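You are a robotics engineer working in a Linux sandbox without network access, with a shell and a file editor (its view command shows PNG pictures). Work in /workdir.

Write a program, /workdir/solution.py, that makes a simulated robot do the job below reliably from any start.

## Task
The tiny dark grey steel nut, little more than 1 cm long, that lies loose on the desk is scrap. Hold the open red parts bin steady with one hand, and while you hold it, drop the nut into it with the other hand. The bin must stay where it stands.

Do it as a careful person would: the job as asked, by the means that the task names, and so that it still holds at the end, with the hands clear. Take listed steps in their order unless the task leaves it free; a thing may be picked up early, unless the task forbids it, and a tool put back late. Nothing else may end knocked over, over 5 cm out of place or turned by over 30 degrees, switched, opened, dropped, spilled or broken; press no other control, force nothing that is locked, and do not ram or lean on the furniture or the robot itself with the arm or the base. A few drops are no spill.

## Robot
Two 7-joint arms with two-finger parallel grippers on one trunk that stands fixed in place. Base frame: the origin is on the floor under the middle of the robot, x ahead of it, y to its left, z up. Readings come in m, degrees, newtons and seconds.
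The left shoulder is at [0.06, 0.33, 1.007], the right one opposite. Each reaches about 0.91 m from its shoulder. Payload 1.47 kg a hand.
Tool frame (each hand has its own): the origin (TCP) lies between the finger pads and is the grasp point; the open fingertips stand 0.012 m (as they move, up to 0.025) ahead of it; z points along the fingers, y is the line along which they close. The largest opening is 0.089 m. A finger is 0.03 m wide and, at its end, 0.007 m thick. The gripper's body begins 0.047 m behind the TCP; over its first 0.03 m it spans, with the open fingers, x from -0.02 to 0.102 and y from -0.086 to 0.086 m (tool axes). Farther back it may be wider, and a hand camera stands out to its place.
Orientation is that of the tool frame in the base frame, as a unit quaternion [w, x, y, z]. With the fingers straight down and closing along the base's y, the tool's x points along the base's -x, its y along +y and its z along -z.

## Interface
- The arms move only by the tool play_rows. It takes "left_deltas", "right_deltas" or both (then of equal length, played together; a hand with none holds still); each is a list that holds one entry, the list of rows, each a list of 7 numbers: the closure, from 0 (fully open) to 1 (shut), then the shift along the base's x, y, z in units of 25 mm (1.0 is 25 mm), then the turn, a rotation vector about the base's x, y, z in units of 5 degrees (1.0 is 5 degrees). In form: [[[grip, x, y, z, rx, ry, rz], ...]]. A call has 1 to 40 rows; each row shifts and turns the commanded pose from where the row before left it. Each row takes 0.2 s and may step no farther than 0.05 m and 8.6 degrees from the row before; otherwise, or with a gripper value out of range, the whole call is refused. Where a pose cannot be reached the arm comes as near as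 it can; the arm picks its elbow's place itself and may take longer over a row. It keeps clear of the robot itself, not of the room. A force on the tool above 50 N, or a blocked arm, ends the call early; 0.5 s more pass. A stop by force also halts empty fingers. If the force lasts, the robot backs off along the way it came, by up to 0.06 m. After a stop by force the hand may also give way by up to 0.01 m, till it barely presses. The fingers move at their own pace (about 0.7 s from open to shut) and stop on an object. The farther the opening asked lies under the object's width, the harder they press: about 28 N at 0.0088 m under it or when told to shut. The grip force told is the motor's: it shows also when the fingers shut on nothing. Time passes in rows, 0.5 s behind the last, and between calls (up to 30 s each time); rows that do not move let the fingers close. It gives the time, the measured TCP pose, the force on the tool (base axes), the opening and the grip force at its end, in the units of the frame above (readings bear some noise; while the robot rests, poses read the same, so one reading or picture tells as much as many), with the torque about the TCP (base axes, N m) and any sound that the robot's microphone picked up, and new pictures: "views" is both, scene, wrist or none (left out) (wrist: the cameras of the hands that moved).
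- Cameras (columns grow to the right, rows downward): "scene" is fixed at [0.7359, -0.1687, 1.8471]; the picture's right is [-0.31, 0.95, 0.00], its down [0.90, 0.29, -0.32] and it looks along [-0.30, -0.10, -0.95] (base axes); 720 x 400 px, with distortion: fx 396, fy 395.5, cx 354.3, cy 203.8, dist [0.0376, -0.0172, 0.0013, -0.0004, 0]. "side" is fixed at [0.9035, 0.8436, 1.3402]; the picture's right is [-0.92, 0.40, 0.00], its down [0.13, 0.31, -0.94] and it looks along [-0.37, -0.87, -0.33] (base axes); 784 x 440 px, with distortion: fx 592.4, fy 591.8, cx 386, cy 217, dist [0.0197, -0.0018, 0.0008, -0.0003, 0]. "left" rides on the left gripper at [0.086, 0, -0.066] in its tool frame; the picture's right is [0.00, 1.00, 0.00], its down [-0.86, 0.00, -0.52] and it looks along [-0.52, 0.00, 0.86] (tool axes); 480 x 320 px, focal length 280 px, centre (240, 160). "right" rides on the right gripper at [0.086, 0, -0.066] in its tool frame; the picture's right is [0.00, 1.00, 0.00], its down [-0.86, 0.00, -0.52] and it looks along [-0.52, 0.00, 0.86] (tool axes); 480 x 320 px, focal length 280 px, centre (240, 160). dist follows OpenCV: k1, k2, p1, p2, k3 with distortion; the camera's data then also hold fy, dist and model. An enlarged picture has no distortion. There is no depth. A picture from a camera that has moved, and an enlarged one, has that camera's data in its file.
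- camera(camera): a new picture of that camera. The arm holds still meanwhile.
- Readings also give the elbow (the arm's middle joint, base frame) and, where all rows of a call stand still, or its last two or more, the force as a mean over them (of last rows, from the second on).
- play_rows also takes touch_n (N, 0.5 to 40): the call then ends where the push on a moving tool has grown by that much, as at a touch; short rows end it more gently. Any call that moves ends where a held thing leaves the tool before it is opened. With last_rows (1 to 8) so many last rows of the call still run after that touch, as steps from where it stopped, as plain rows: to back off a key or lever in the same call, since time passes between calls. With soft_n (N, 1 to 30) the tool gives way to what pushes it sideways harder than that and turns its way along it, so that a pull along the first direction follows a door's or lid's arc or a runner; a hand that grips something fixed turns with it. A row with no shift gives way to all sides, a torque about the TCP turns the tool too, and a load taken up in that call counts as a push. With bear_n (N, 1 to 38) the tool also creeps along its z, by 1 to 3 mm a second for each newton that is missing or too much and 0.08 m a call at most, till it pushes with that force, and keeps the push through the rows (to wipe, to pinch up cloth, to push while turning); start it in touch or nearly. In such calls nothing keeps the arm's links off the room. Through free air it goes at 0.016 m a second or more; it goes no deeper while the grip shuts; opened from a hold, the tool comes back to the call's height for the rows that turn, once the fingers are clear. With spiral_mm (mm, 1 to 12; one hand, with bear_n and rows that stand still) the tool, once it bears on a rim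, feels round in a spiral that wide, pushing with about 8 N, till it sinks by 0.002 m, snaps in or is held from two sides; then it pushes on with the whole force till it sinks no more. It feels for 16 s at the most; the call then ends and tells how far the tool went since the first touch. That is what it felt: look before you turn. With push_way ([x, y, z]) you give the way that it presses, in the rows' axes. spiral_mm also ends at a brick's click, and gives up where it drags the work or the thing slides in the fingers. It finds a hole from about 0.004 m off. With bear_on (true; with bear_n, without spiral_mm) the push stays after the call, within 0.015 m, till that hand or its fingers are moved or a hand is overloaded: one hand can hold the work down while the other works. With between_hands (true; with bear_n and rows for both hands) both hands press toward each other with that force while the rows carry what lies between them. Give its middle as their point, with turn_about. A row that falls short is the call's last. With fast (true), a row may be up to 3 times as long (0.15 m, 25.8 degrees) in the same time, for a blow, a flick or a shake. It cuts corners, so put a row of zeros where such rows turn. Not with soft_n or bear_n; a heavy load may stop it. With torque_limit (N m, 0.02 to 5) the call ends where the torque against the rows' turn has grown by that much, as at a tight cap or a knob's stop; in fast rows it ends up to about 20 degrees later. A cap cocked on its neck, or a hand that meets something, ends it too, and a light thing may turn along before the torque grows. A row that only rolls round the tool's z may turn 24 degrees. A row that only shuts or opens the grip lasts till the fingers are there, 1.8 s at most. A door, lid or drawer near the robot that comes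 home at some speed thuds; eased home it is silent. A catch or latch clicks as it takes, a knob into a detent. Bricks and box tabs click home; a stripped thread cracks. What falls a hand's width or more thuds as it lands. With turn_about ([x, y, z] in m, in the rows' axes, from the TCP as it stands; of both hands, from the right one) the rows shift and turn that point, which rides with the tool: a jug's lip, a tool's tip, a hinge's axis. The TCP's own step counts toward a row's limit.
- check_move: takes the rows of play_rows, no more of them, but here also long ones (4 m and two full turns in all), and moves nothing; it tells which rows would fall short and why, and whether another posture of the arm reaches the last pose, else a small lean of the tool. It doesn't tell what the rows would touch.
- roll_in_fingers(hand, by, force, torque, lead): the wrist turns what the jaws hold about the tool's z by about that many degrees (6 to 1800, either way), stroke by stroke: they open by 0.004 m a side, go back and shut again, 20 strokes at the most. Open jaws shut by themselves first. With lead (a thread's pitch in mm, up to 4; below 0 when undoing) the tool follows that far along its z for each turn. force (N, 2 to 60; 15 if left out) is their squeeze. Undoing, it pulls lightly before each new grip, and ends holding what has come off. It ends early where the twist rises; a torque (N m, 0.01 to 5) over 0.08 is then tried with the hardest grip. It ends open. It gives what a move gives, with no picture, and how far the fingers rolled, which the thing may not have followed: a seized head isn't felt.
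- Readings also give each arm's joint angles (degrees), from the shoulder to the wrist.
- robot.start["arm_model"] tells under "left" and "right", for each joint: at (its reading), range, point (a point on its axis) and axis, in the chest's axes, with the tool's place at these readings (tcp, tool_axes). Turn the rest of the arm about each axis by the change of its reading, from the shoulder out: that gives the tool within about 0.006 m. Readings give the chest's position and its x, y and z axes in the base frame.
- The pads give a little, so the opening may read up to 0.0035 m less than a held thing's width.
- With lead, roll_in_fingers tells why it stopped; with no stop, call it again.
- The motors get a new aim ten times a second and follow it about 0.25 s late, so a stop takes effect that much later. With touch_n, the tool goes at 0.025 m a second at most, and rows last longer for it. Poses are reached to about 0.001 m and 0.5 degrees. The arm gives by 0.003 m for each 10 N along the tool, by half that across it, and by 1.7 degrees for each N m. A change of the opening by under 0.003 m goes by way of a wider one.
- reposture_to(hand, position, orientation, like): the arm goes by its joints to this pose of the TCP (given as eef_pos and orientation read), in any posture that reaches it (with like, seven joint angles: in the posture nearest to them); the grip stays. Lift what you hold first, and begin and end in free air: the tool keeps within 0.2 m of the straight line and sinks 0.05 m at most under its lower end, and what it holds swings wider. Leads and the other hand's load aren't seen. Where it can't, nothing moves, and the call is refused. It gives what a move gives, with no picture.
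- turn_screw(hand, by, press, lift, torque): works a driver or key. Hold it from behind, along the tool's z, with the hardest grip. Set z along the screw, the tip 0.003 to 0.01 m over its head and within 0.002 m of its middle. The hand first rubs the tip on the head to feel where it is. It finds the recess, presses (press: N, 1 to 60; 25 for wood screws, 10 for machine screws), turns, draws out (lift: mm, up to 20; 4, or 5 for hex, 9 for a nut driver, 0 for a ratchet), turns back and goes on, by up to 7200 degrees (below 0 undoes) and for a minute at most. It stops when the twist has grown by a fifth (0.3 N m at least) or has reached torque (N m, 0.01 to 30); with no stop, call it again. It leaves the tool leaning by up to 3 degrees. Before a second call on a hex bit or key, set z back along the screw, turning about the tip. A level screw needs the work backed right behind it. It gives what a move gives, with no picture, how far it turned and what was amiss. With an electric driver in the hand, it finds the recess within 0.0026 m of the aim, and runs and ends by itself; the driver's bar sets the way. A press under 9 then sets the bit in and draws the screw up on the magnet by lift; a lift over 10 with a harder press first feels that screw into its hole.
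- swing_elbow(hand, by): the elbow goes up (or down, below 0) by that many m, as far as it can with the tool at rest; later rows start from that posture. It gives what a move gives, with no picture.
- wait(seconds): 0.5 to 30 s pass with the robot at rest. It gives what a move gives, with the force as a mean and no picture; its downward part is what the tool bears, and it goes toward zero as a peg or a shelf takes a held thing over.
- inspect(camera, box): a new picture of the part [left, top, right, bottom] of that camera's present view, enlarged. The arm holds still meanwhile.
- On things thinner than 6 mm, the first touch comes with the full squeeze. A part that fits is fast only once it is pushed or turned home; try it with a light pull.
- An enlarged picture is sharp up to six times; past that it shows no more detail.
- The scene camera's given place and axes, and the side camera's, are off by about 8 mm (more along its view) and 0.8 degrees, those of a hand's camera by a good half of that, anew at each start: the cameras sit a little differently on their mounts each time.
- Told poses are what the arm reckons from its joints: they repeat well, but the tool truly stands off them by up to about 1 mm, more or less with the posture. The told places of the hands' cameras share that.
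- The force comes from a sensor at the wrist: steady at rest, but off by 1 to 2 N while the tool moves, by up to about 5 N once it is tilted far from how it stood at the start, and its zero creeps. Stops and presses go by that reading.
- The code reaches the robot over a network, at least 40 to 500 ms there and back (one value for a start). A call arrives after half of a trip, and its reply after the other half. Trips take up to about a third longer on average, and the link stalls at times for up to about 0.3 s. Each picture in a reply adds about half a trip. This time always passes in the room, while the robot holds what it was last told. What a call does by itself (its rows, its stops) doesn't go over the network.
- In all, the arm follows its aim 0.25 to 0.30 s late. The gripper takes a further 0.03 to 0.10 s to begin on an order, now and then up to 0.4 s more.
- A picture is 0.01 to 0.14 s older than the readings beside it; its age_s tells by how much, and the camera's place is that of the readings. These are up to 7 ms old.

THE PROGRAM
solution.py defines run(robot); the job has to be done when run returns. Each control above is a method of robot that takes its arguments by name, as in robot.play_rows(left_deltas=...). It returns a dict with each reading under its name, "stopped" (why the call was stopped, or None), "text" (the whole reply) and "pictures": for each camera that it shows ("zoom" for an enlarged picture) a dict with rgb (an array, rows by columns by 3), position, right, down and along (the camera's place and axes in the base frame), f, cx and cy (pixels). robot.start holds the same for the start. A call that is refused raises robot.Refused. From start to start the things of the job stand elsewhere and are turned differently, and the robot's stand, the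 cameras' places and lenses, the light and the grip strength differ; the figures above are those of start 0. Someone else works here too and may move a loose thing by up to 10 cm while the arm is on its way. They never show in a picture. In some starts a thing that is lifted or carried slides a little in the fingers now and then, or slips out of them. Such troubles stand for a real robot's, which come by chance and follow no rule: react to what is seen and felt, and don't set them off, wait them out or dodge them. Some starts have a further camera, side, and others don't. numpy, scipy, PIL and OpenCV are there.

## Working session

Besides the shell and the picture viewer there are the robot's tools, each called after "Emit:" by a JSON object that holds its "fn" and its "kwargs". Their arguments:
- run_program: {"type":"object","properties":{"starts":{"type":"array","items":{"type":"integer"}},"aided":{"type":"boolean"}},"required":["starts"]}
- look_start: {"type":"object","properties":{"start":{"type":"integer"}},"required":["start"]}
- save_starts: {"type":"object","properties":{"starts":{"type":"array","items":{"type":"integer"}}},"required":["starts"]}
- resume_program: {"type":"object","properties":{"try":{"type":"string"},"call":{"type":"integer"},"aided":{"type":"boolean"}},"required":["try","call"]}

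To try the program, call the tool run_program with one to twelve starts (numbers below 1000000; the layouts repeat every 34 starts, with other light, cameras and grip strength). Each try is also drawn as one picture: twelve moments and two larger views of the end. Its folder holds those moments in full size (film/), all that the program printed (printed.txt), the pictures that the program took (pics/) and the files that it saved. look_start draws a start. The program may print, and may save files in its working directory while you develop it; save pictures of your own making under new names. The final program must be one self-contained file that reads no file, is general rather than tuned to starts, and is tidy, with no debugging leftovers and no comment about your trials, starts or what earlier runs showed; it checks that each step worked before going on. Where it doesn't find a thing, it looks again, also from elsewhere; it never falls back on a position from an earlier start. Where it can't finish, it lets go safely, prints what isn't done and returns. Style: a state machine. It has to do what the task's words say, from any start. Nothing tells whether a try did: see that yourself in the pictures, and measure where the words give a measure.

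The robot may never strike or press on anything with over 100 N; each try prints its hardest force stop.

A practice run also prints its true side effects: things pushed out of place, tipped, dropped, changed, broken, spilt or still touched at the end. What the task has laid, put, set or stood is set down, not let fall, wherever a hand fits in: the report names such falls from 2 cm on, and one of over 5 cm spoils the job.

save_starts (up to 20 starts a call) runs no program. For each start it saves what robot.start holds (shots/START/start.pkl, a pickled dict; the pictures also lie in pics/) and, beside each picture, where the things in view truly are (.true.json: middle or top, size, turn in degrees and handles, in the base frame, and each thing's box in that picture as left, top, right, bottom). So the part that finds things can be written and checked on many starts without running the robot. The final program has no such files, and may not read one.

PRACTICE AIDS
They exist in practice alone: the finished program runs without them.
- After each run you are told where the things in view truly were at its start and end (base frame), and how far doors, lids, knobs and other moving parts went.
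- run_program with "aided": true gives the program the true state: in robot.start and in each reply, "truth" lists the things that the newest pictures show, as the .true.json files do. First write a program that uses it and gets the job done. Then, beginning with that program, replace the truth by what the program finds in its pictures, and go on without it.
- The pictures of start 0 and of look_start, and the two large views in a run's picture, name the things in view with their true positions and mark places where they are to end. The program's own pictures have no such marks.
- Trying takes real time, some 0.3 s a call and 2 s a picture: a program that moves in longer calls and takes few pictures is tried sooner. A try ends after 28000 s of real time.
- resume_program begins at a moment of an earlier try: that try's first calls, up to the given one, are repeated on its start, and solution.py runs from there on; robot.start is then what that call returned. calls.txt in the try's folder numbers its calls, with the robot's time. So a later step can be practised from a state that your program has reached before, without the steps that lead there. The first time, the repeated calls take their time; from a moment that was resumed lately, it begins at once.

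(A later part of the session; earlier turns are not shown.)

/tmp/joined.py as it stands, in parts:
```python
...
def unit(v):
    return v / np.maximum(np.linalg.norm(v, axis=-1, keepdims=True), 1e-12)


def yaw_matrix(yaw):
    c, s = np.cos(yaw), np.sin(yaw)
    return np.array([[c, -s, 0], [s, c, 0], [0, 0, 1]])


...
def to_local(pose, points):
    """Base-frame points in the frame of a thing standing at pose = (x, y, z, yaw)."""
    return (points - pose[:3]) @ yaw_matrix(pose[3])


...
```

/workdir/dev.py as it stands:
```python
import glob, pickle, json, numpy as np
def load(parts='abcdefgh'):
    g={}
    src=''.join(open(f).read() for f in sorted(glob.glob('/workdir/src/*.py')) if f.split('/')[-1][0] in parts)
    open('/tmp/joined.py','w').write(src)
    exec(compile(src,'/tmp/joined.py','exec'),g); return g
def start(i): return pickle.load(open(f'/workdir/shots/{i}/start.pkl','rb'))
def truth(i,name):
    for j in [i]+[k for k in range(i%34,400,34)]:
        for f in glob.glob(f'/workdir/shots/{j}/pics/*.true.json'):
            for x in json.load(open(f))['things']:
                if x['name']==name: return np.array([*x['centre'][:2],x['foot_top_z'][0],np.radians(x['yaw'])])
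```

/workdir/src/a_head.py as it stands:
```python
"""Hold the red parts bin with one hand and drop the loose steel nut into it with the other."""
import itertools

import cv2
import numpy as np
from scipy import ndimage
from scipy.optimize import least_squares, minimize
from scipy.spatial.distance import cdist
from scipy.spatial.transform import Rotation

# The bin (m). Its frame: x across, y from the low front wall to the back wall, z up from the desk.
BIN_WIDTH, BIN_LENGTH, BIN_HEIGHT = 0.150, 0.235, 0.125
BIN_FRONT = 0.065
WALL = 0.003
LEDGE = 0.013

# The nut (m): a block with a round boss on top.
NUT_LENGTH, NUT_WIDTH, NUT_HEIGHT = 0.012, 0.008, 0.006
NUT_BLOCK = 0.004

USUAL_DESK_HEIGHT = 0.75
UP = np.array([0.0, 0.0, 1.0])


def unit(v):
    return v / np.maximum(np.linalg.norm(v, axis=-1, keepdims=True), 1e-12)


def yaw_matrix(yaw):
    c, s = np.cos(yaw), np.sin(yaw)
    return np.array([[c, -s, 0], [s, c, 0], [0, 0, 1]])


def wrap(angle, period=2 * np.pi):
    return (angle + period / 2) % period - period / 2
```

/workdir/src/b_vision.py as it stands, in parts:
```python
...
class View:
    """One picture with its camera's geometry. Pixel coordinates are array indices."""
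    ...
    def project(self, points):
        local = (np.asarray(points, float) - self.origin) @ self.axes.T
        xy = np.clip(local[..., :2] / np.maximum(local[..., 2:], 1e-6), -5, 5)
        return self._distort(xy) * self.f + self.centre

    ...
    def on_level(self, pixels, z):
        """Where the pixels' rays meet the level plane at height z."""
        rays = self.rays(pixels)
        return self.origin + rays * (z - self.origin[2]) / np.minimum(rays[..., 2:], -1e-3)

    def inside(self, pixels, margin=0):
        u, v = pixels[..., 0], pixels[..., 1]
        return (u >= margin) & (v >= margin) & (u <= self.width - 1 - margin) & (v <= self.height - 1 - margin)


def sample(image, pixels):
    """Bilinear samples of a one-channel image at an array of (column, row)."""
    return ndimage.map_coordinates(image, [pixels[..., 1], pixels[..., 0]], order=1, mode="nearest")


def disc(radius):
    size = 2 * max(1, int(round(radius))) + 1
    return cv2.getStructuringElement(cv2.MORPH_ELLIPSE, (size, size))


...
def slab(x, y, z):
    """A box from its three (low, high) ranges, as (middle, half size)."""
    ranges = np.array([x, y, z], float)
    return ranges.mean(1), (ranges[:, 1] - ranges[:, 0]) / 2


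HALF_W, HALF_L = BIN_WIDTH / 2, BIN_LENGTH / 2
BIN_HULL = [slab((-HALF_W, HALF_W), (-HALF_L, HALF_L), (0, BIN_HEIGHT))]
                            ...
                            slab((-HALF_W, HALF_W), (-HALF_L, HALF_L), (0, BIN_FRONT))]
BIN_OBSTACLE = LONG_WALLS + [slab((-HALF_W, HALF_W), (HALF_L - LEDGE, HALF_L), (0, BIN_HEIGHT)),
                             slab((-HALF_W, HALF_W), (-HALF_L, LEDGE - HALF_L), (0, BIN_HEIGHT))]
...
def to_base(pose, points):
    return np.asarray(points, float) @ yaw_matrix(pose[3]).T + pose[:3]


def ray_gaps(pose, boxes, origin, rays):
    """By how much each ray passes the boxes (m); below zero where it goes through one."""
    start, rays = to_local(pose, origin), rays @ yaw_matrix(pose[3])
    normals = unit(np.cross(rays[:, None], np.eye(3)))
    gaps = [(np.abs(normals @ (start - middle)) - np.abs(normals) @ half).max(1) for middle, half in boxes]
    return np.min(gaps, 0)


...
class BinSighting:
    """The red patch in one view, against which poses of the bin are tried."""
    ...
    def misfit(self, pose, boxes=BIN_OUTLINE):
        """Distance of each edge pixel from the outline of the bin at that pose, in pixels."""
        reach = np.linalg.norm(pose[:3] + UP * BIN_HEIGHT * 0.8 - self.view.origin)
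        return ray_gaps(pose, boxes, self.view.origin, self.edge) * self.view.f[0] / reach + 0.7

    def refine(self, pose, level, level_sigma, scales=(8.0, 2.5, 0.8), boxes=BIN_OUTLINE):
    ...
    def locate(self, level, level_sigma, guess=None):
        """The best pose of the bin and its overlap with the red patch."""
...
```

View /tmp/v.png

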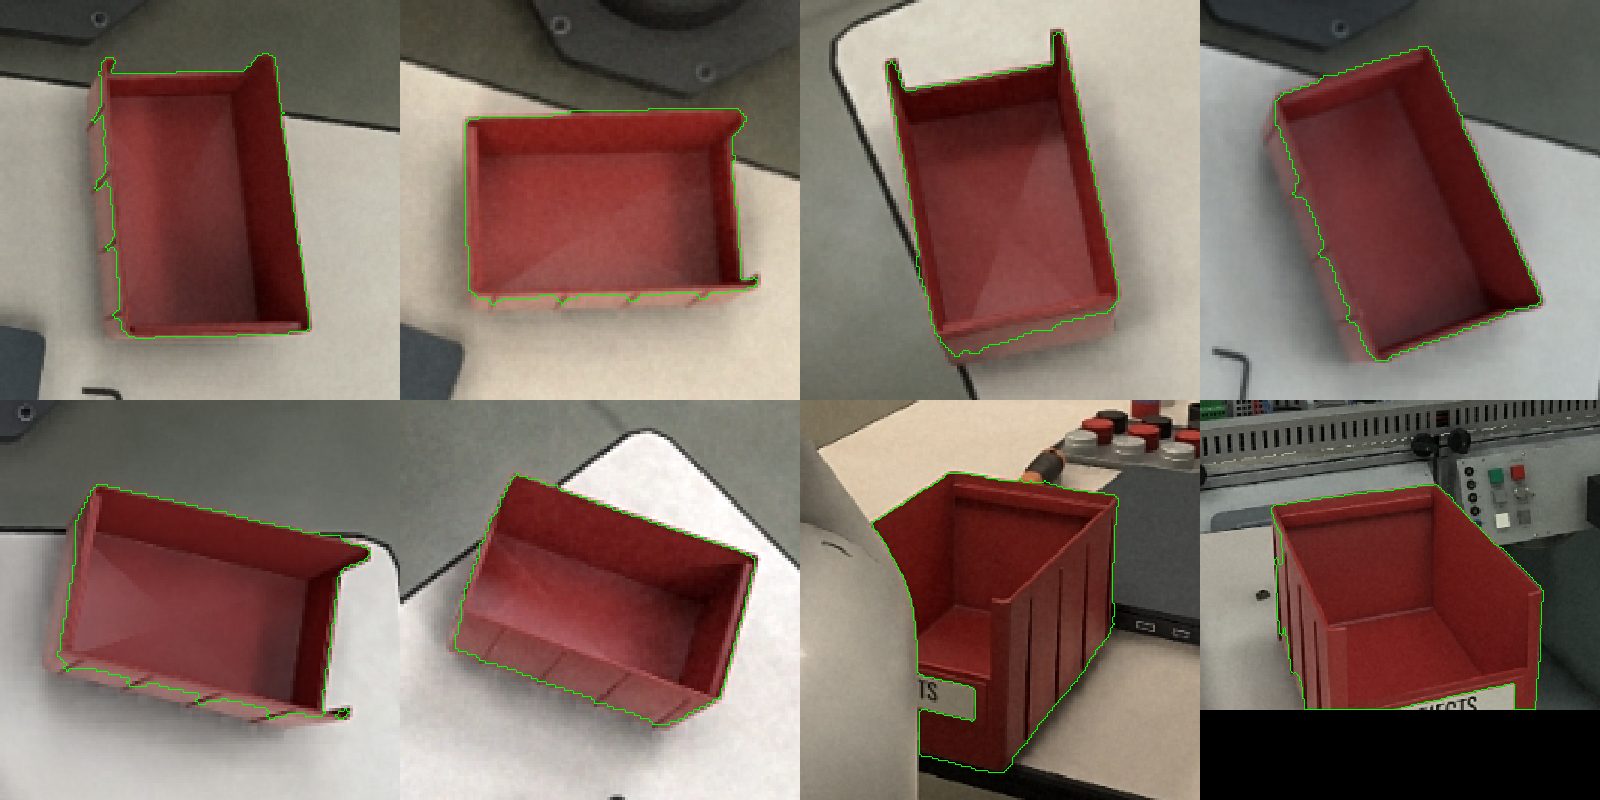

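```bash
cd /workdir; python3 - <<'E'
s=open('src/b_vision.py').read()
s=s.replace('''BIN_OBSTACLE =''','''BIN_RIM = [slab((-HALF_W, HALF_W), (-HALF_L, HALF_L), (BIN_HEIGHT - WALL, BIN_HEIGHT))]
BIN_OBSTACLE =''')
s=s.replace('''        """Distance of each edge pixel from the outline of the bin at that pose, in pixels."""
        reach = np.linalg.norm(pose[:3] + UP * BIN_HEIGHT * 0.8 - self.view.origin)
        return ray_gaps(pose, boxes, self.view.origin, self.edge) * self.view.f[0] / reach + 0.7
''','''        """Distance in pixels of each edge pixel from the bin's outline, or from its rim:
        a wall seen at a grazing angle mirrors the desk and doesn't look red."""
        reach = np.linalg.norm(pose[:3] + UP * BIN_HEIGHT * 0.8 - self.view.origin)
        outline, rim = (ray_gaps(pose, shape, self.view.origin, self.edge) * self.view.f[0] / reach + EDGE_INSET
                        for shape in (boxes, BIN_RIM))
        return np.where(np.abs(rim) < np.abs(outline), rim, outline)
''')
s=s.replace('''HALF_W, HALF_L =''','''EDGE_INSET = 0.7  # pixels by which the red patch's edge pixels lie inside the true outline
HALF_W, HALF_L =''')
open('src/b_vision.py','w').write(s)
E
cat > src/c_nut.py <<'E'


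# ---------------------------------------------------------------- the desk and the nut

def nut_corners():
    block = itertools.product((-NUT_LENGTH / 2, NUT_LENGTH / 2), (-NUT_WIDTH / 2, NUT_WIDTH / 2), (0, NUT_BLOCK))
    turns = np.arange(12) * np.pi / 6
    boss = np.stack([np.cos(turns) * NUT_BOSS / 2, np.sin(turns) * NUT_BOSS / 2, np.full(12, NUT_HEIGHT)], -1)
    return np.concatenate([list(block), boss])


NUT_CORNERS = nut_corners()


def nut_outline(view, pose):
    return cv2.convexHull(view.project(to_base(pose, NUT_CORNERS)).astype(np.float32))[:, 0]


def desk_mask(view, anchor):
    """Pixels that look like the bare desk top, whose colour is read around the anchor point."""
    rgb = cv2.GaussianBlur(view.rgb, (0, 0), 0.8)
    grey = rgb.mean(-1)
    hue = rgb / (rgb.sum(-1, keepdims=True) + 1)
    v, u = np.mgrid[:view.height:4, :view.width:4]
    near = np.linalg.norm(view.on_level(np.stack([u, v], -1), anchor[2]) - anchor, axis=-1) < 0.25
    near &= ~view.hidden[::4, ::4] & (hue[::4, ::4].max(-1) < 0.42)
    if near.sum() < 30:
        return np.zeros_like(view.hidden)
    bright = near & (grey[::4, ::4] > 0.8 * np.percentile(grey[::4, ::4][near], 90))
    level, tint = np.median(grey[::4, ::4][bright]), np.median(hue[::4, ::4][bright], 0)
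    alike = (grey > 0.58 * level) & (np.abs(hue - tint).max(-1) < 0.03) & ~view.hidden
    labels, count = ndimage.label(cv2.morphologyEx(alike.astype(np.uint8), cv2.MORPH_OPEN, disc(1)))
    votes = np.bincount(labels[::4, ::4][bright], minlength=count + 1)
    votes[0] = 0
    return (votes > 0.12 * max(1, votes.max()))[labels]


def find_specks(view, surface, level):
    """Nut-sized dark spots that stand free on the surface, as (score, point), best first."""
    if not surface.any():
        return []
    grey = cv2.GaussianBlur(view.rgb.mean(-1), (0, 0), 0.6)
    rows, columns = np.nonzero(surface)
    ranges = np.linalg.norm(view.on_level(np.stack([columns, rows], -1)[::50], level) - view.origin, axis=-1)
    span = view.f[0] * NUT_LENGTH / np.percentile(ranges, 10)
    smooth = cv2.medianBlur(grey, 5)
    shade = 1 - grey / (cv2.morphologyEx(smooth, cv2.MORPH_CLOSE, np.ones((int(2 * span) | 1,) * 2)) + 1)
    enclosed = cv2.morphologyEx(surface.astype(np.uint8), cv2.MORPH_CLOSE, np.ones((int(2 * span) | 1,) * 2)) > 0
    found = []
    for threshold in (0.18, 0.3):
        count, labels, stats, middles = cv2.connectedComponentsWithStats(((shade > threshold) & enclosed).astype(np.uint8))
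        for i in np.nonzero((stats[:, 4] >= 4) & (stats[:, 4] < 4 * span ** 2))[0]:
            point = view.on_level(middles[i], level + NUT_HEIGHT / 2) - UP * NUT_HEIGHT / 2
            score = speck_score(view, surface, grey, labels == i, point)
            if score > 0:
                found.append((score, point))
    return distinct(found, 0.015)


def speck_score(view, surface, grey, blob, point):
    """0 to 1: how well a blob matches the nut in size, shape, darkness and clear surroundings."""
    pixels = np.argwhere(blob)[:, ::-1].astype(np.float32)
    outlines = [nut_outline(view, np.append(point, yaw)) for yaw in np.arange(4) * np.pi / 4]
    area = np.mean([cv2.contourArea(o) for o in outlines])
    length = np.mean([max(cv2.minAreaRect(o)[1]) for o in outlines])
    if area < 3 or not view.inside(pixels, 2).all():
        return 0.0
    size = np.log(len(pixels) / (area + length))
    stretch = np.log((max(cv2.minAreaRect(pixels)[1]) + 1) / (length + 0.7))
    turns = np.arange(32) * np.pi / 16
    ring = pixels.mean(0) + (0.85 * length + 2) * np.stack([np.cos(turns), np.sin(turns)], -1)
    ring = ring[sample(view.hidden.astype(np.float32), ring) < 0.01]
    if len(ring) < 12:
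        return 0.0
    around = sample(grey, ring)
    clear = np.mean((sample(surface.astype(np.float32), ring) > 0.5) & (np.abs(around / np.median(around) - 1) < 0.2))
    contrast = 1 - np.percentile(grey[blob], 25) / np.median(around)
    colour = view.rgb[blob].mean(0)
    if clear < 0.55 or contrast < 0.15 or colour.max() > 0.48 * colour.sum():
        return 0.0
    return float(np.exp(-(size / 0.8) ** 2 - (stretch / 0.45) ** 2) * clear ** 2 * min(1.0, contrast / 0.35))


def distinct(found, apart):
    """The best of each group of (score, point) that lie close together, best first."""
    kept = []
    for score, point in sorted(found, key=lambda item: -item[0]):
        if all(np.linalg.norm(point[:2] - other[:2]) > apart for _, other in kept):
            kept.append((score, point))
    return kept
E
sed -i 's/^NUT_BLOCK = 0.004/NUT_BLOCK = 0.004\nNUT_BOSS = 0.007/' src/a_head.py
cat > /tmp/t.py <<'E'
import sys,time; sys.path.insert(0,'/workdir')
import dev; globals().update(dev.load('abc'))
E=[]
for i in range(0,40):
    s=dev.start(i); T=dev.truth(i,'reject bin'); N=dev.truth(i,'slot nut'); line=f'{i:2d}'
    for c in ['scene','side']:
        t=time.time(); v=View(s['pictures'][c]); b=BinSighting(v); p,o=b.locate(0.75,0.03)
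        if c=='scene': E.append((p-T)[:3]*1000)
        f=[x for x in find_specks(v,desk_mask(v,p[:3]),p[2]) if x[0]>0.08 and np.hypot(x[1][0],x[1][1])<1.2]
        line+=f' | '+' '.join(f'{a:.2f}'+(f'({np.linalg.norm(q[:2]-N[:2])*1000:.0f})' if N is not None else str(np.round(q[:2],2))) for a,q in f[:3])
    print(line)
E=np.array(E); print(E.mean(0),E.std(0),np.abs(E).max(0))
E
python3 /tmp/t.py
```

```text
 0 | 0.98(10) | 0.43(30) 0.36(396)
 1 | 0.98(17) | 0.95(6)
 2 | 0.95(6) 0.23(226) 0.12(425) | 0.99(9) 0.44(444) 0.18(485)
 3 | 0.86(8) 0.81(531) 0.17(559) | 0.31(96) 0.27(45)
 4 | 0.97(15) | 0.36(19) 0.29(286) 0.24(269)
 5 | 0.95(14) | 0.42(216) 0.25(11) 0.15(174)
 6 | 0.96(6) 0.23(709) 0.10(393) | 0.97(13)
 7 | 0.97(15) 0.17(582) 0.17(570) | 1.00(6) 0.32(324)
 8 | 0.96(15) 0.09(520) | 0.89(23) 0.33(490)
 9 | 0.98(17) | 0.98(4) 0.14(398)
10 | 0.99[ 0.81 -0.3 ] | 0.55[ 0.74 -0.51] 0.24[ 1.08 -0.51] 0.24[ 1.02 -0.51]
11 | 0.96(16) | 0.99(7) 0.11(320)
12 | 0.99(11) | 0.90(128) 0.26(85) 0.15(135)
13 | 0.97(2) 0.09(1062) | 0.98(68) 0.27(286) 0.21(337)
14 | 0.99(11) | 0.98(7) 0.13(249)
15 | 0.97(12) | 0.99(3)
16 | 1.00[ 0.82 -0.49] 0.20[0.65 0.25] | 
17 | 0.54[ 0.87 -0.5 ] 0.24[0.7  0.29] | 0.29[ 0.86 -0.5 ]
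18 | 0.92(8) | 0.99(9) 0.15(414)
19 | 1.00(13) | 0.87(11)
20 | 1.00(6) | 0.47(16) 0.12(64)
21 | 0.52[ 0.81 -0.33] 0.25[ 1.11 -0.05] 0.23[1.15 0.07] | 0.28[ 0.73 -0.57] 0.18[ 1.   -0.57]
22 | 0.99(31) 0.24(855) 0.08(1101) | 0.99(18) 0.29(201) 0.15(396)
23 | 1.00(11) | 0.97(1)
24 | 0.95(9) 0.13(430) 0.12(480) | 0.95(16) 0.42(261) 0.12(207)
25 | 0.94(14) | 0.79(96) 0.10(312)
26 | 0.99(23) 0.31(400) | 0.42(6) 0.26(343)
27 | 0.98(11) 0.29(500) 0.28(460) | 0.17(333)
28 | 0.84(13) | 0.98(29)
29 | 0.98(11) 0.13(53) | 0.38(18)
30 | 0.96(20) | 0.99(6)
31 | 0.92(26) 0.15(213) 0.15(445) | 0.53(10)
32 | 0.93(21) 0.39(550) 0.27(786) | 0.99(8) 0.35(887) 0.24(817)
33 | 1.00(9) 0.27(538) 0.12(501) | 0.98(17) 0.24(559) 0.10(976)
34 | 0.95(29) 0.68(573) 0.34(638) | 0.66(169) 0.38(15) 0.14(106)
35 | 0.99(6) 0.30(594) 0.14(384) | 0.95(14)
36 | 0.93(14) 0.19(782) 0.14(521) | 0.93(18)
37 | 0.77(6) 0.14(441) | 0.10(158)
38 | 1.00(13) | 0.73(9) 0.09(314)
39 | 0.99(30) | 0.98(26)
[ -2.16973918   7.70061551 -14.78807829] [12.1475174  13.7312912  27.99136359] [30.16277964 37.20628603 82.05650196]
```

```bash
cd /workdir
cat > /tmp/t.py <<'E'
import sys,time,pickle; sys.path.insert(0,'/workdir')
import dev; globals().update(dev.load('abc'))
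o=pickle.load(open('runs/003_start0/out.pkl','rb'))
a=o['a']['pictures']['right']['rgb'][:,:,::-1]; b=o['b']['pictures']['right']['rgb'][:,:,::-1]
def up(im): return cv2.resize((255*(im/255.)**0.6).astype('u1'),None,fx=4,fy=4,interpolation=cv2.INTER_CUBIC)
def draw(im,w,x0):
    C=np.array([0.086,0,-0.066]); ax=np.array([[0,1,0],[-0.856,0,-0.517],[-0.517,0,0.856]])
    c=(w/2-0.009)/0.055; tip=0.055*np.sqrt(1-c*c)-0.0299
    for s in (1,-1):
        for P in [(0.016,s*(w/2+0.007),tip),(0.016,s*(w/2+0.007),tip-0.012),(0.016,s*(w/2+0.002),tip),(0.015,s*w/2,tip-0.0015),(-0.015,s*w/2,tip-0.0015),(-0.015,s*w/2,tip-0.0385)]:
            l=ax@(np.array(P)-C); u=l[:2]/l[2]*280+[240,160]
            cv2.circle(im,(int((u[0]-x0)*4),int((u[1]-180)*4)),3,(0,0,255),-1)
    return im
cv2.imwrite('/tmp/v.png',np.vstack([draw(up(a[180:,30:450]),0.0888,30),draw(up(b[180:,30:450]),0.0267,30)]))
E
python3 /tmp/t.py
```

```text
(no output)
```

View /tmp/v.png

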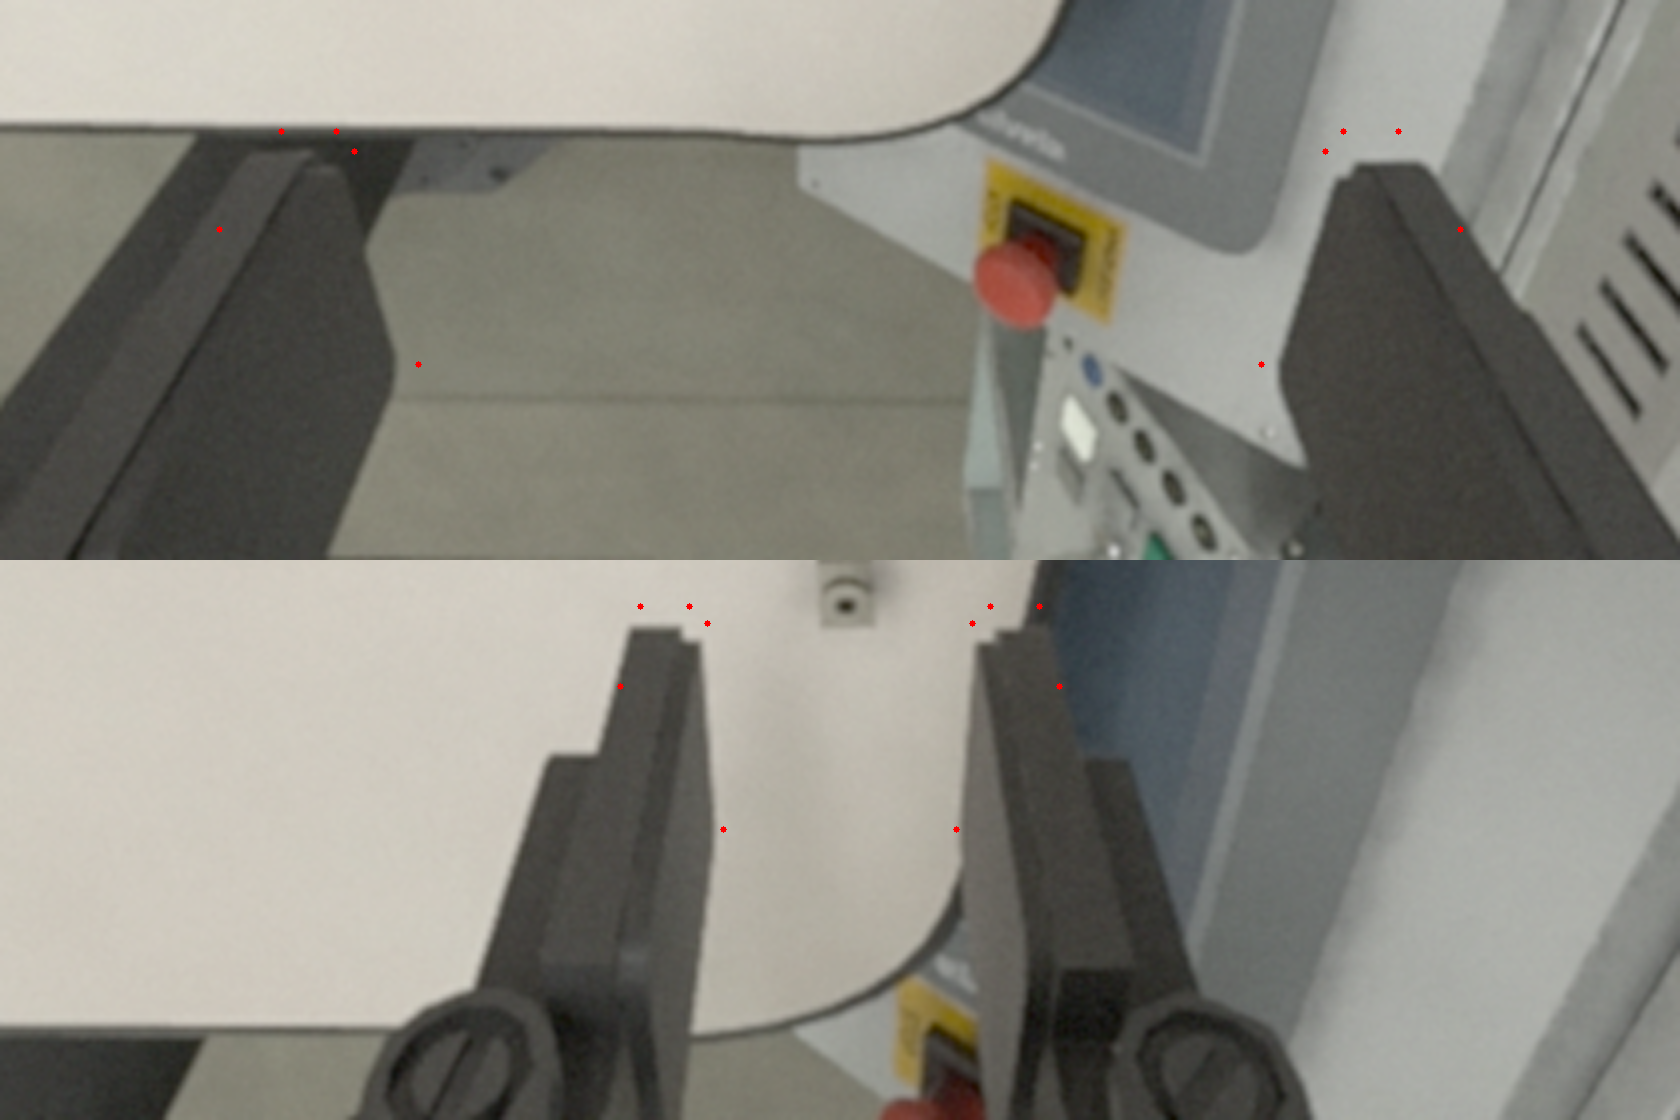

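```bash
cd /workdir; cat > src/d_camera.py <<'E'


# ---------------------------------------------------------------- the hand cameras

def tip_ahead(opening):
    """How far the fingertips stand ahead of the TCP: they ride on a swinging linkage."""
    return np.sqrt(0.055 ** 2 - (opening / 2 - 0.009) ** 2) - 0.0299


def finger_edges(opening):
    """Points on the fingers' outline as the hand camera sees it (tool frame), each with
    a second point a little farther along its edge and a third one inside the finger."""
    tip, pad = tip_ahead(opening), opening / 2
    edges = [((0.0151, pad + 0.0032, tip - 0.0009), (0.0151, pad + 0.0058, tip - 0.0009)),
             ((0.016, pad + 0.0068, tip - 0.005), (0.016, pad + 0.0068, tip - 0.016)),
             ((0.010, pad, tip - 0.0015), (-0.010, pad, tip - 0.0015)),
             ((-0.015, pad, tip - 0.006), (-0.015, pad, tip - 0.022))]
    points = []
    for side, (a, b), share in itertools.product((1, -1), np.array(edges), np.linspace(0, 1, 6)):
        on_edge = a + share * (b - a)
        points.append(np.array([on_edge, on_edge + 0.05 * (b - a), (0.012, pad + 0.003, tip - 0.012)]) * [1, side, 1])
    return np.array(points)


def finger_blocks(opening):
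    """Corners of boxes that cover the fingers and their links (tool frame)."""
    tip, pad = tip_ahead(opening), opening / 2
    ranges = [((-0.016, 0.016), (pad, pad + 0.007), (tip - 0.042, tip)),
              ((-0.015, 0.015), (pad, pad + 0.013), (tip - 0.045, tip - 0.011)),
              ((-0.018, 0.018), (pad - 0.002, pad + 0.022), (tip - 0.058, tip - 0.036))]
    return [np.array(list(itertools.product(*r))) * [1, side, 1] for r in ranges for side in (1, -1)]


class HandCamera:
    """A wrist camera. It sits a little off its told place; the fingers in its pictures show by how much."""

    def __init__(self):
        self.shift, self.roll = np.zeros(3), 0.0
        self.open_hand_pictures = []

    @staticmethod
    def _project(view, tool, points, shift, roll):
        turned = (tool[0] + (points - shift) @ tool[1].T - view.origin) @ view.axes.T @ yaw_matrix(roll)
        return turned[..., :2] / turned[..., 2:] * view.f + view.centre

    def calibrate(self, picture, tool, opening):
        """Fit the camera's offset to the outline of the wide open fingers, over all such pictures so far."""
        view = View(picture)
        self.open_hand_pictures.append(np.sqrt(cv2.GaussianBlur(view.rgb.max(-1), (0, 0), 0.6)))
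        image = np.mean(self.open_hand_pictures, 0)
        edges = finger_edges(opening)
        pixels = self._project(view, tool, edges, np.zeros(3), 0.0)
        normals = unit(pixels[:, 1] - pixels[:, 0])[:, ::-1] * [1, -1]
        normals *= np.sign(np.sum(normals * (pixels[:, 0] - pixels[:, 2]), -1, keepdims=True))

        def rise(at, normal):
            return sample(image, at + normal) - sample(image, at - normal)

        steps = np.arange(-0.012, 0.0121, 0.001)
        shifts = np.stack(np.meshgrid(steps, steps, steps), -1).reshape(-1, 1, 3)
        scores = np.clip(rise(self._project(view, tool, edges[:, 0], shifts, 0.0), 1.6 * normals), -1, 2).mean(1)
        fit = np.append(shifts[np.argmax(scores), 0], 0.0)
        for span in (3.0, 2.0):
            across = np.linspace(-span, span, 25)
            at = self._project(view, tool, edges[:, 0], fit[:3], fit[3])
            rises = rise(at[:, None] + across[:, None] * normals[:, None], 0.7 * normals[:, None])
            weights = np.maximum(rises - 0.6 * rises.max(1, keepdims=True), 0) + 1e-9
            seen = at + normals * ((weights @ across) / weights.sum(1))[:, None]
            trust = np.clip(rises.max(1), 0, 1)

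            def residuals(p):
                off = np.sum((self._project(view, tool, edges[:, 0], p[:3], p[3]) - seen) * normals, -1)
                return np.append(trust * off, p[3] / 0.02)
            result = least_squares(residuals, fit, loss="soft_l1", f_scale=0.3, x_scale=[1e-3, 1e-3, 1e-3, 1e-2])
            fit = result.x
        good = np.mean((trust > 0.4) & (np.abs(result.fun[:-1]) < 0.8)) > 0.7
        self.dbg = (fit, result.fun[:-1] / np.maximum(trust, 0.05), trust)
        if good:
            self.shift, self.roll = fit[:3], fit[3]
        return good

    def view(self, picture, tool, opening):
        """The picture as a View with the mount's offset applied and the fingers masked."""
        view = View(picture)
        view.origin = view.origin + tool[1] @ self.shift
        view.axes = yaw_matrix(self.roll).T @ view.axes
        mask = np.zeros(view.hidden.shape, np.uint8)
        for block in finger_blocks(opening):
            corners = view.project(tool[0] + block @ tool[1].T).round().astype(np.int32)
            cv2.fillConvexPoly(mask, cv2.convexHull(corners), 1)
        view.hidden = cv2.dilate(mask, disc(view.f[0] / 140)) > 0
        return view
E
cat > /tmp/t.py <<'E'
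import sys,time,pickle; sys.path.insert(0,'/workdir')
import dev; globals().update(dev.load('abcd'))
F=[];Rs=[];bad=0
for i in range(40):
    s=dev.start(i)
    for h in('left','right'):
        q=s[h+'_orientation']; tool=(np.array(s[h+'_eef_pos']),Rotation.from_quat([*q[1:],q[0]]).as_matrix())
        c=HandCamera(); g=c.calibrate(s['pictures'][h],tool,s[h+'_opening'])
        if g: F.append(c.dbg[0]); Rs.append(np.where(c.dbg[2]>0.7,c.dbg[1],np.nan).reshape(2,4,6))
        else: bad+=1
F=np.array(F); print(bad, F.mean(0)*1000, F.std(0)*1000, np.abs(F).max(0)*1000); print(np.round(np.nanmedian(Rs,axis=(0,1)),2)); print(np.round(np.nanstd(Rs,axis=(0,1)),2))
p=s['pictures']['left']; print((p['position']-np.array(s['left_eef_pos'])))
E
python3 /tmp/t.py
```

```text
25 [ 0.18577705 -0.89926445 -1.31544255 -0.67825267] [3.65666744 2.74932492 4.5593427  3.77628196] [ 9.38032705  7.78521197 13.92146853 10.51495171]
[[ 0.28  0.27  0.27  0.28  0.28  0.27]
 [-0.07 -0.04 -0.08 -0.08 -0.14 -0.15]
 [-0.69 -0.69 -0.68 -0.64 -0.64 -0.65]
 [ 0.73  0.73  0.72  0.71  0.71  0.56]]
[[0.27 0.29 0.28 0.26 0.22 0.32]
 [0.28 0.24 0.18 0.19 0.24 0.39]
 [0.36 0.33 0.31 0.36 0.35 0.39]
 [0.52 0.47 0.62 0.48 0.75 0.93]]
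[-0.0863 -0.0001  0.0654]
```

```bash
cd /workdir; python3 - <<'E'
s=open('src/d_camera.py').read()
s=s.replace("((0.010, pad, tip - 0.0015), (-0.010, pad, tip - 0.0015))","((0.010, pad, tip - 0.0008), (-0.010, pad, tip - 0.0008))")
s=s.replace("((-0.015, pad, tip - 0.006), (-0.015, pad, tip - 0.022))","((-0.0143, pad, tip - 0.006), (-0.0143, pad, tip - 0.020))")
s=s.replace('''        steps = np.arange(-0.012, 0.0121, 0.001)
        shifts = np.stack(np.meshgrid(steps, steps, steps), -1).reshape(-1, 1, 3)
''','''        sideways, ahead = np.arange(-0.011, 0.0111, 0.0008), np.arange(-0.018, 0.0181, 0.0012)
        shifts = np.stack(np.meshgrid(sideways, sideways, ahead), -1).reshape(-1, 1, 3) @ view.axes @ tool[1]
''')
open('src/d_camera.py','w').write(s)
E
python3 /tmp/t.py
cat > src/e_arm.py <<'E'


# ---------------------------------------------------------------- the arms' geometry

def turn(vectors):
    return Rotation.from_rotvec(vectors).as_matrix()


def orientation(heading, lean=0.0, bank=0.0):
    """Tool axes with the fingers down and the camera toward the heading. Lean swings the
    fingers toward the heading, bank swings them to its left."""
    angles = np.stack(np.broadcast_arrays(heading, -np.asarray(lean), np.pi + np.asarray(bank)), -1)
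    return Rotation.from_euler("ZYX", angles).as_matrix()


def combinations(*choices):
    return np.array(list(itertools.product(*choices)), float).T


def finger_balls(opening):
    """Balls (x, y, z, radius in the tool frame) that fill out the fingers."""
    tip, pad = tip_ahead(opening), opening / 2
    balls = [(x, pad + 0.0035, tip - back, 0.004) for x in (-0.012, 0, 0.012) for back in (0.004, 0.010)]
    balls += [(x, pad + 0.006, tip - back, 0.007) for x in (-0.010, 0.010) for back in (0.019, 0.030)]
    return np.concatenate([np.array(balls) * [1, side, 1, 1] for side in (1, -1)])


def palm_balls(opening):
    """Balls that fill out the rest of the hand: links, body, camera and wrist."""
    tip, pad = tip_ahead(opening), opening / 2
    knuckle = np.interp(opening, (0.0, 0.027, 0.089), (0.052, 0.064, 0.086))
    paired = [(x, pad + 0.011, tip - 0.045, 0.010) for x in (-0.008, 0.008)]
    paired += [(0, pad + 0.026, tip - 0.062, 0.012), (0, knuckle - 0.009, tip - 0.073, 0.011)]
    paired += [(x, y, -0.059, 0.015) for x in (-0.011, 0.011) for y in (0.012, 0.037)]
    paired += [(0, 0.025, -0.085, 0.031), (0, 0.020, -0.115, 0.035), (0, 0.012, -0.142, 0.039)]
    single = [(-0.042, 0, -0.092, 0.021), (-0.042, 0, -0.111, 0.021), (0.092, 0, -0.084, 0.023),
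              (0.068, 0, -0.104, 0.012), (0.050, 0, -0.118, 0.012)]
    single += [(0, 0, z, 0.047) for z in (-0.17, -0.21, -0.25)]
    return np.concatenate([paired, np.array(paired) * [1, -1, 1, 1], single])


def place_balls(balls, positions, rotations):
    """The tool-frame balls at each of several tool poses, in the base frame."""
    centres = positions[:, None] + balls[:, :3] @ rotations.transpose(0, 2, 1)
    return np.concatenate([centres, np.broadcast_to(balls[:, 3:], centres.shape[:2] + (1,))], -1)


def hand_balls(opening, positions, rotations):
    return place_balls(np.concatenate([finger_balls(opening), palm_balls(opening)]), positions, rotations)


def gap_to_bin(balls, pose):
    """The least distance between each set of balls and the bin's walls."""
    local = to_local(pose, balls[..., :3]).astype(np.float32)
    gaps = [np.linalg.norm(np.maximum(np.abs(local - middle.astype(np.float32)) - half.astype(np.float32), 0), axis=-1)
            for middle, half in BIN_OBSTACLE]
    return (np.min(gaps, 0) - balls[..., 3]).min(-1)


def gap_between(balls, others):
    """The least distance between each set of balls and one other set."""
    flat = balls.reshape(-1, 4)
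    return ((cdist(flat[:, :3], others[:, :3]) - others[:, 3]).min(1) - flat[:, 3]).reshape(balls.shape[:-1]).min(-1)


class Arm:
    """Kinematics of one arm, for many postures at a time. Angles in radians."""

    def __init__(self, start, side):
        model = start["arm_model"][side]
        chest, frame = np.array(start["chest position"]), np.array(start["chest axes"])
        self.reference = np.radians(model["at"])
        self.limits = np.radians(model["range"])
        self.points = chest + np.array(model["point"]) @ frame
        self.axes = unit(np.array(model["axis"]) @ frame)
        self.tcp = chest + np.array(model["tcp"]) @ frame
        self.tool = Rotation.from_matrix((np.array(model["tool_axes"]) @ frame).T).as_matrix()
        self.shoulder = self.points[1]

    def forward(self, joints):
        """TCP positions, tool axes, and the joints' places and axes."""
        rotation, shift = np.tile(np.eye(3), (len(joints), 1, 1)), np.zeros((len(joints), 3))
        points, axes = [], []
        for point, axis, angles in zip(self.points, self.axes, (joints - self.reference).T):
            points.append(rotation @ point + shift)
            axes.append(rotation @ axis)
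            rotation = rotation @ turn(angles[:, None] * axis)
            shift = points[-1] - rotation @ point
        return rotation @ self.tcp + shift, rotation @ self.tool, np.stack(points, 1), np.stack(axes, 1)

    def bearing(self, points):
        return np.arctan2(points[..., 1] - self.shoulder[1], points[..., 0] - self.shoulder[0])

    def may_reach(self, positions, rotations):
        """A quick test that rules out poses far beyond the arm's length."""
        return np.linalg.norm(positions - WRIST_LENGTH * rotations[..., 2] - self.shoulder, axis=-1) < 0.73

    def inverse(self, positions, rotations):
        """Joints with the elbow straight up for each pose, and whether they reach it within their ranges."""
        joints = np.tile(np.radians([0.0, 35.0, 0.0, 110.0, 0.0, 60.0, 0.0]), (len(positions), 1))
        joints[:, 0] = np.sign(self.axes[0, 2]) * self.bearing(positions - WRIST_LENGTH * rotations[..., 2])
        _, seed, _, axes = self.forward(joints)
        joints[:, 6] = np.arctan2(np.sum(np.cross(seed[..., 0], rotations[..., 0]) * axes[:, 6], -1),
                                  np.sum(seed[..., 0] * rotations[..., 0], -1))
        low, high = (self.limits + JOINT_MARGIN * np.array([1, -1])).T
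        reached, open_cases = np.zeros(len(joints), bool), np.arange(len(joints))
        for _ in range(30):
            position, rotation, points, axes = self.forward(joints[open_cases])
            twist = Rotation.from_matrix(rotations[open_cases] @ rotation.transpose(0, 2, 1)).as_rotvec()
            error = np.concatenate([positions[open_cases] - position, 0.3 * twist], -1)
            jacobian = np.concatenate([np.cross(axes, position[:, None] - points), 0.3 * axes], -1)
            jacobian[:, 2] = 0
            normal = jacobian.transpose(0, 2, 1) @ jacobian + 2e-5 * np.eye(6)
            step = (jacobian @ np.linalg.solve(normal, error[..., None]))[..., 0]
            joints[open_cases] += step * np.minimum(1, 0.35 / (np.abs(step).max(1, keepdims=True) + 1e-9))
            joints[:, :6] = np.clip(joints[:, :6], low[:6], high[:6])
            close = np.linalg.norm(error, axis=-1) < 3e-4
            reached[open_cases[close]] = True
            open_cases = open_cases[~close]
            if not len(open_cases):
                break
        joints[:, 6] = wrap(joints[:, 6])
        return joints, reached & (joints[:, 6] > low[6]) & (joints[:, 6] < high[6])

    def link_balls(self, joints):
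        """Balls that fill out the upper arm, the forearm and the wrist."""
        _, _, points, axes = self.forward(joints)
        shoulder, elbow, wrist = points[:, 1], points[:, 3], points[:, 5]
        balls = [(shoulder + (elbow - shoulder) * share, 0.075) for share in (0.0, 0.33, 0.66, 1.0)]
        balls += [(elbow + (wrist - elbow) * share, 0.062) for share in (0.2, 0.4, 0.6, 0.8)]
        balls += [(wrist + axes[:, 5] * aside, 0.05) for aside in (-0.025, 0.025)]
        return np.stack([np.column_stack([centre, np.full(len(joints), radius)]) for centre, radius in balls], 1)

    def balls(self, joints, opening):
        return np.concatenate([hand_balls(opening, *self.forward(joints)[:2]), self.link_balls(joints)], 1)
E
cat >> src/a_head.py <<'E'
E
sed -i 's/^USUAL_DESK_HEIGHT = 0.75/WRIST_LENGTH = 0.247  # from the TCP back to the wrist, along the tool\nJOINT_MARGIN = np.radians(10)\nUSUAL_DESK_HEIGHT = 0.75/' src/a_head.py
cat > /tmp/t.py <<'E'
import sys,time,pickle; sys.path.insert(0,'/workdir')
import dev; globals().update(dev.load('abcde'))
s=dev.start(0); A={h:Arm(s,h) for h in('left','right')}
print(A['right'].forward(np.radians([[-42.0, 33.5, 35.5, 85.3, -20.4, 67.7, -3.2]]))[0], [0.6456, -0.4898, 0.9181])
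print(A['left'].forward(np.radians([[34.9, 17.2, -15.5, 90.4, 5.0, 73.0, -71.3]]))[0], [0.5802, 0.1204, 0.9997])
a=A['right']
for j4 in (140,150,160,165,170,175,181):
    p=a.forward(np.radians([[0,30,0,j4,0,60,0]]))[2][0]; print(j4, np.linalg.norm(p[5]-p[1]).round(4),end='; ')
print()
for lean in range(0,65,5):
    d=np.arange(0.6,0.95,0.002); R=orientation(np.zeros_like(d),np.radians(lean))
    P=np.column_stack([0.06+d,-0.33+0*d,0.75+0*d])-R@[-0.016,0,0.025]
    t=time.time(); q,ok=a.inverse(P,R); print(lean,d[ok].max().round(3),ok.sum(),np.degrees(q[ok][-1]).round(0),round(time.time()-t,2))
E
python3 /tmp/t.py
```

```text
0 [-0.74886121 -0.61523888  0.63589935 -0.45551214] [3.7600043  2.71905669 5.04551408 3.46069529] [ 9.58277815  7.69446917 14.23920176 10.55395036]
[[ 0.03  0.03  0.03  0.03  0.03  0.02]
 [-0.   -0.   -0.03 -0.05 -0.08 -0.1 ]
 [-0.05 -0.04 -0.03 -0.   -0.02 -0.02]
 [ 0.03  0.03  0.   -0.05 -0.03 -0.09]]
[[0.26 0.17 0.19 0.34 0.3  0.25]
 [0.33 0.26 0.28 0.3  0.32 0.44]
 [0.33 0.26 0.27 0.3  0.36 0.39]
 [0.44 0.33 0.45 0.5  0.52 0.64]]
[-0.0863 -0.0001  0.0654]
[[ 0.64512641 -0.49099907  0.91814761]] [0.6456, -0.4898, 0.9181]
[[0.5803839  0.1204595  0.99928059]] [0.5802, 0.1204, 0.9997]
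140 0.3417; 150 0.293; 160 0.2425; 165 0.2168; 170 0.1908; 175 0.1649; 181 0.134; 
0 0.708 55 [ 0. 76.  0. 28.  0. 76.  0.] 0.02
5 0.732 67 [ 0. 77.  0. 26.  0. 71.  0.] 0.02
10 0.754 78 [ 0. 76.  0. 30.  0. 64.  0.] 0.02
15 0.776 89 [ 0. 77.  0. 29.  0. 58.  0.] 0.02
20 0.798 100 [ 0. 82.  0. 23. -0. 55.  0.] 0.02
25 0.816 109 [ 0. 79.  0. 30.  0. 46.  0.] 0.02
30 0.834 118 [ 0. 82.  0. 28.  0. 40.  0.] 0.02
35 0.85 126 [ 0. 84.  0. 26.  0. 35.  0.] 0.02
40 0.862 132 [ 0. 83.  0. 31.  0. 26.  0.] 0.02
45 0.874 138 [ 0. 87.  0. 28.  0. 21.  0.] 0.02
50 0.882 142 [ 0. 88.  0. 29.  0. 13.  0.] 0.02
55 0.888 145 [ 0. 91.  0. 26.  0.  7.  0.] 0.02
60 0.89 146 [ 0. 92.  0. 28.  0. -1.  0.] 0.02
```

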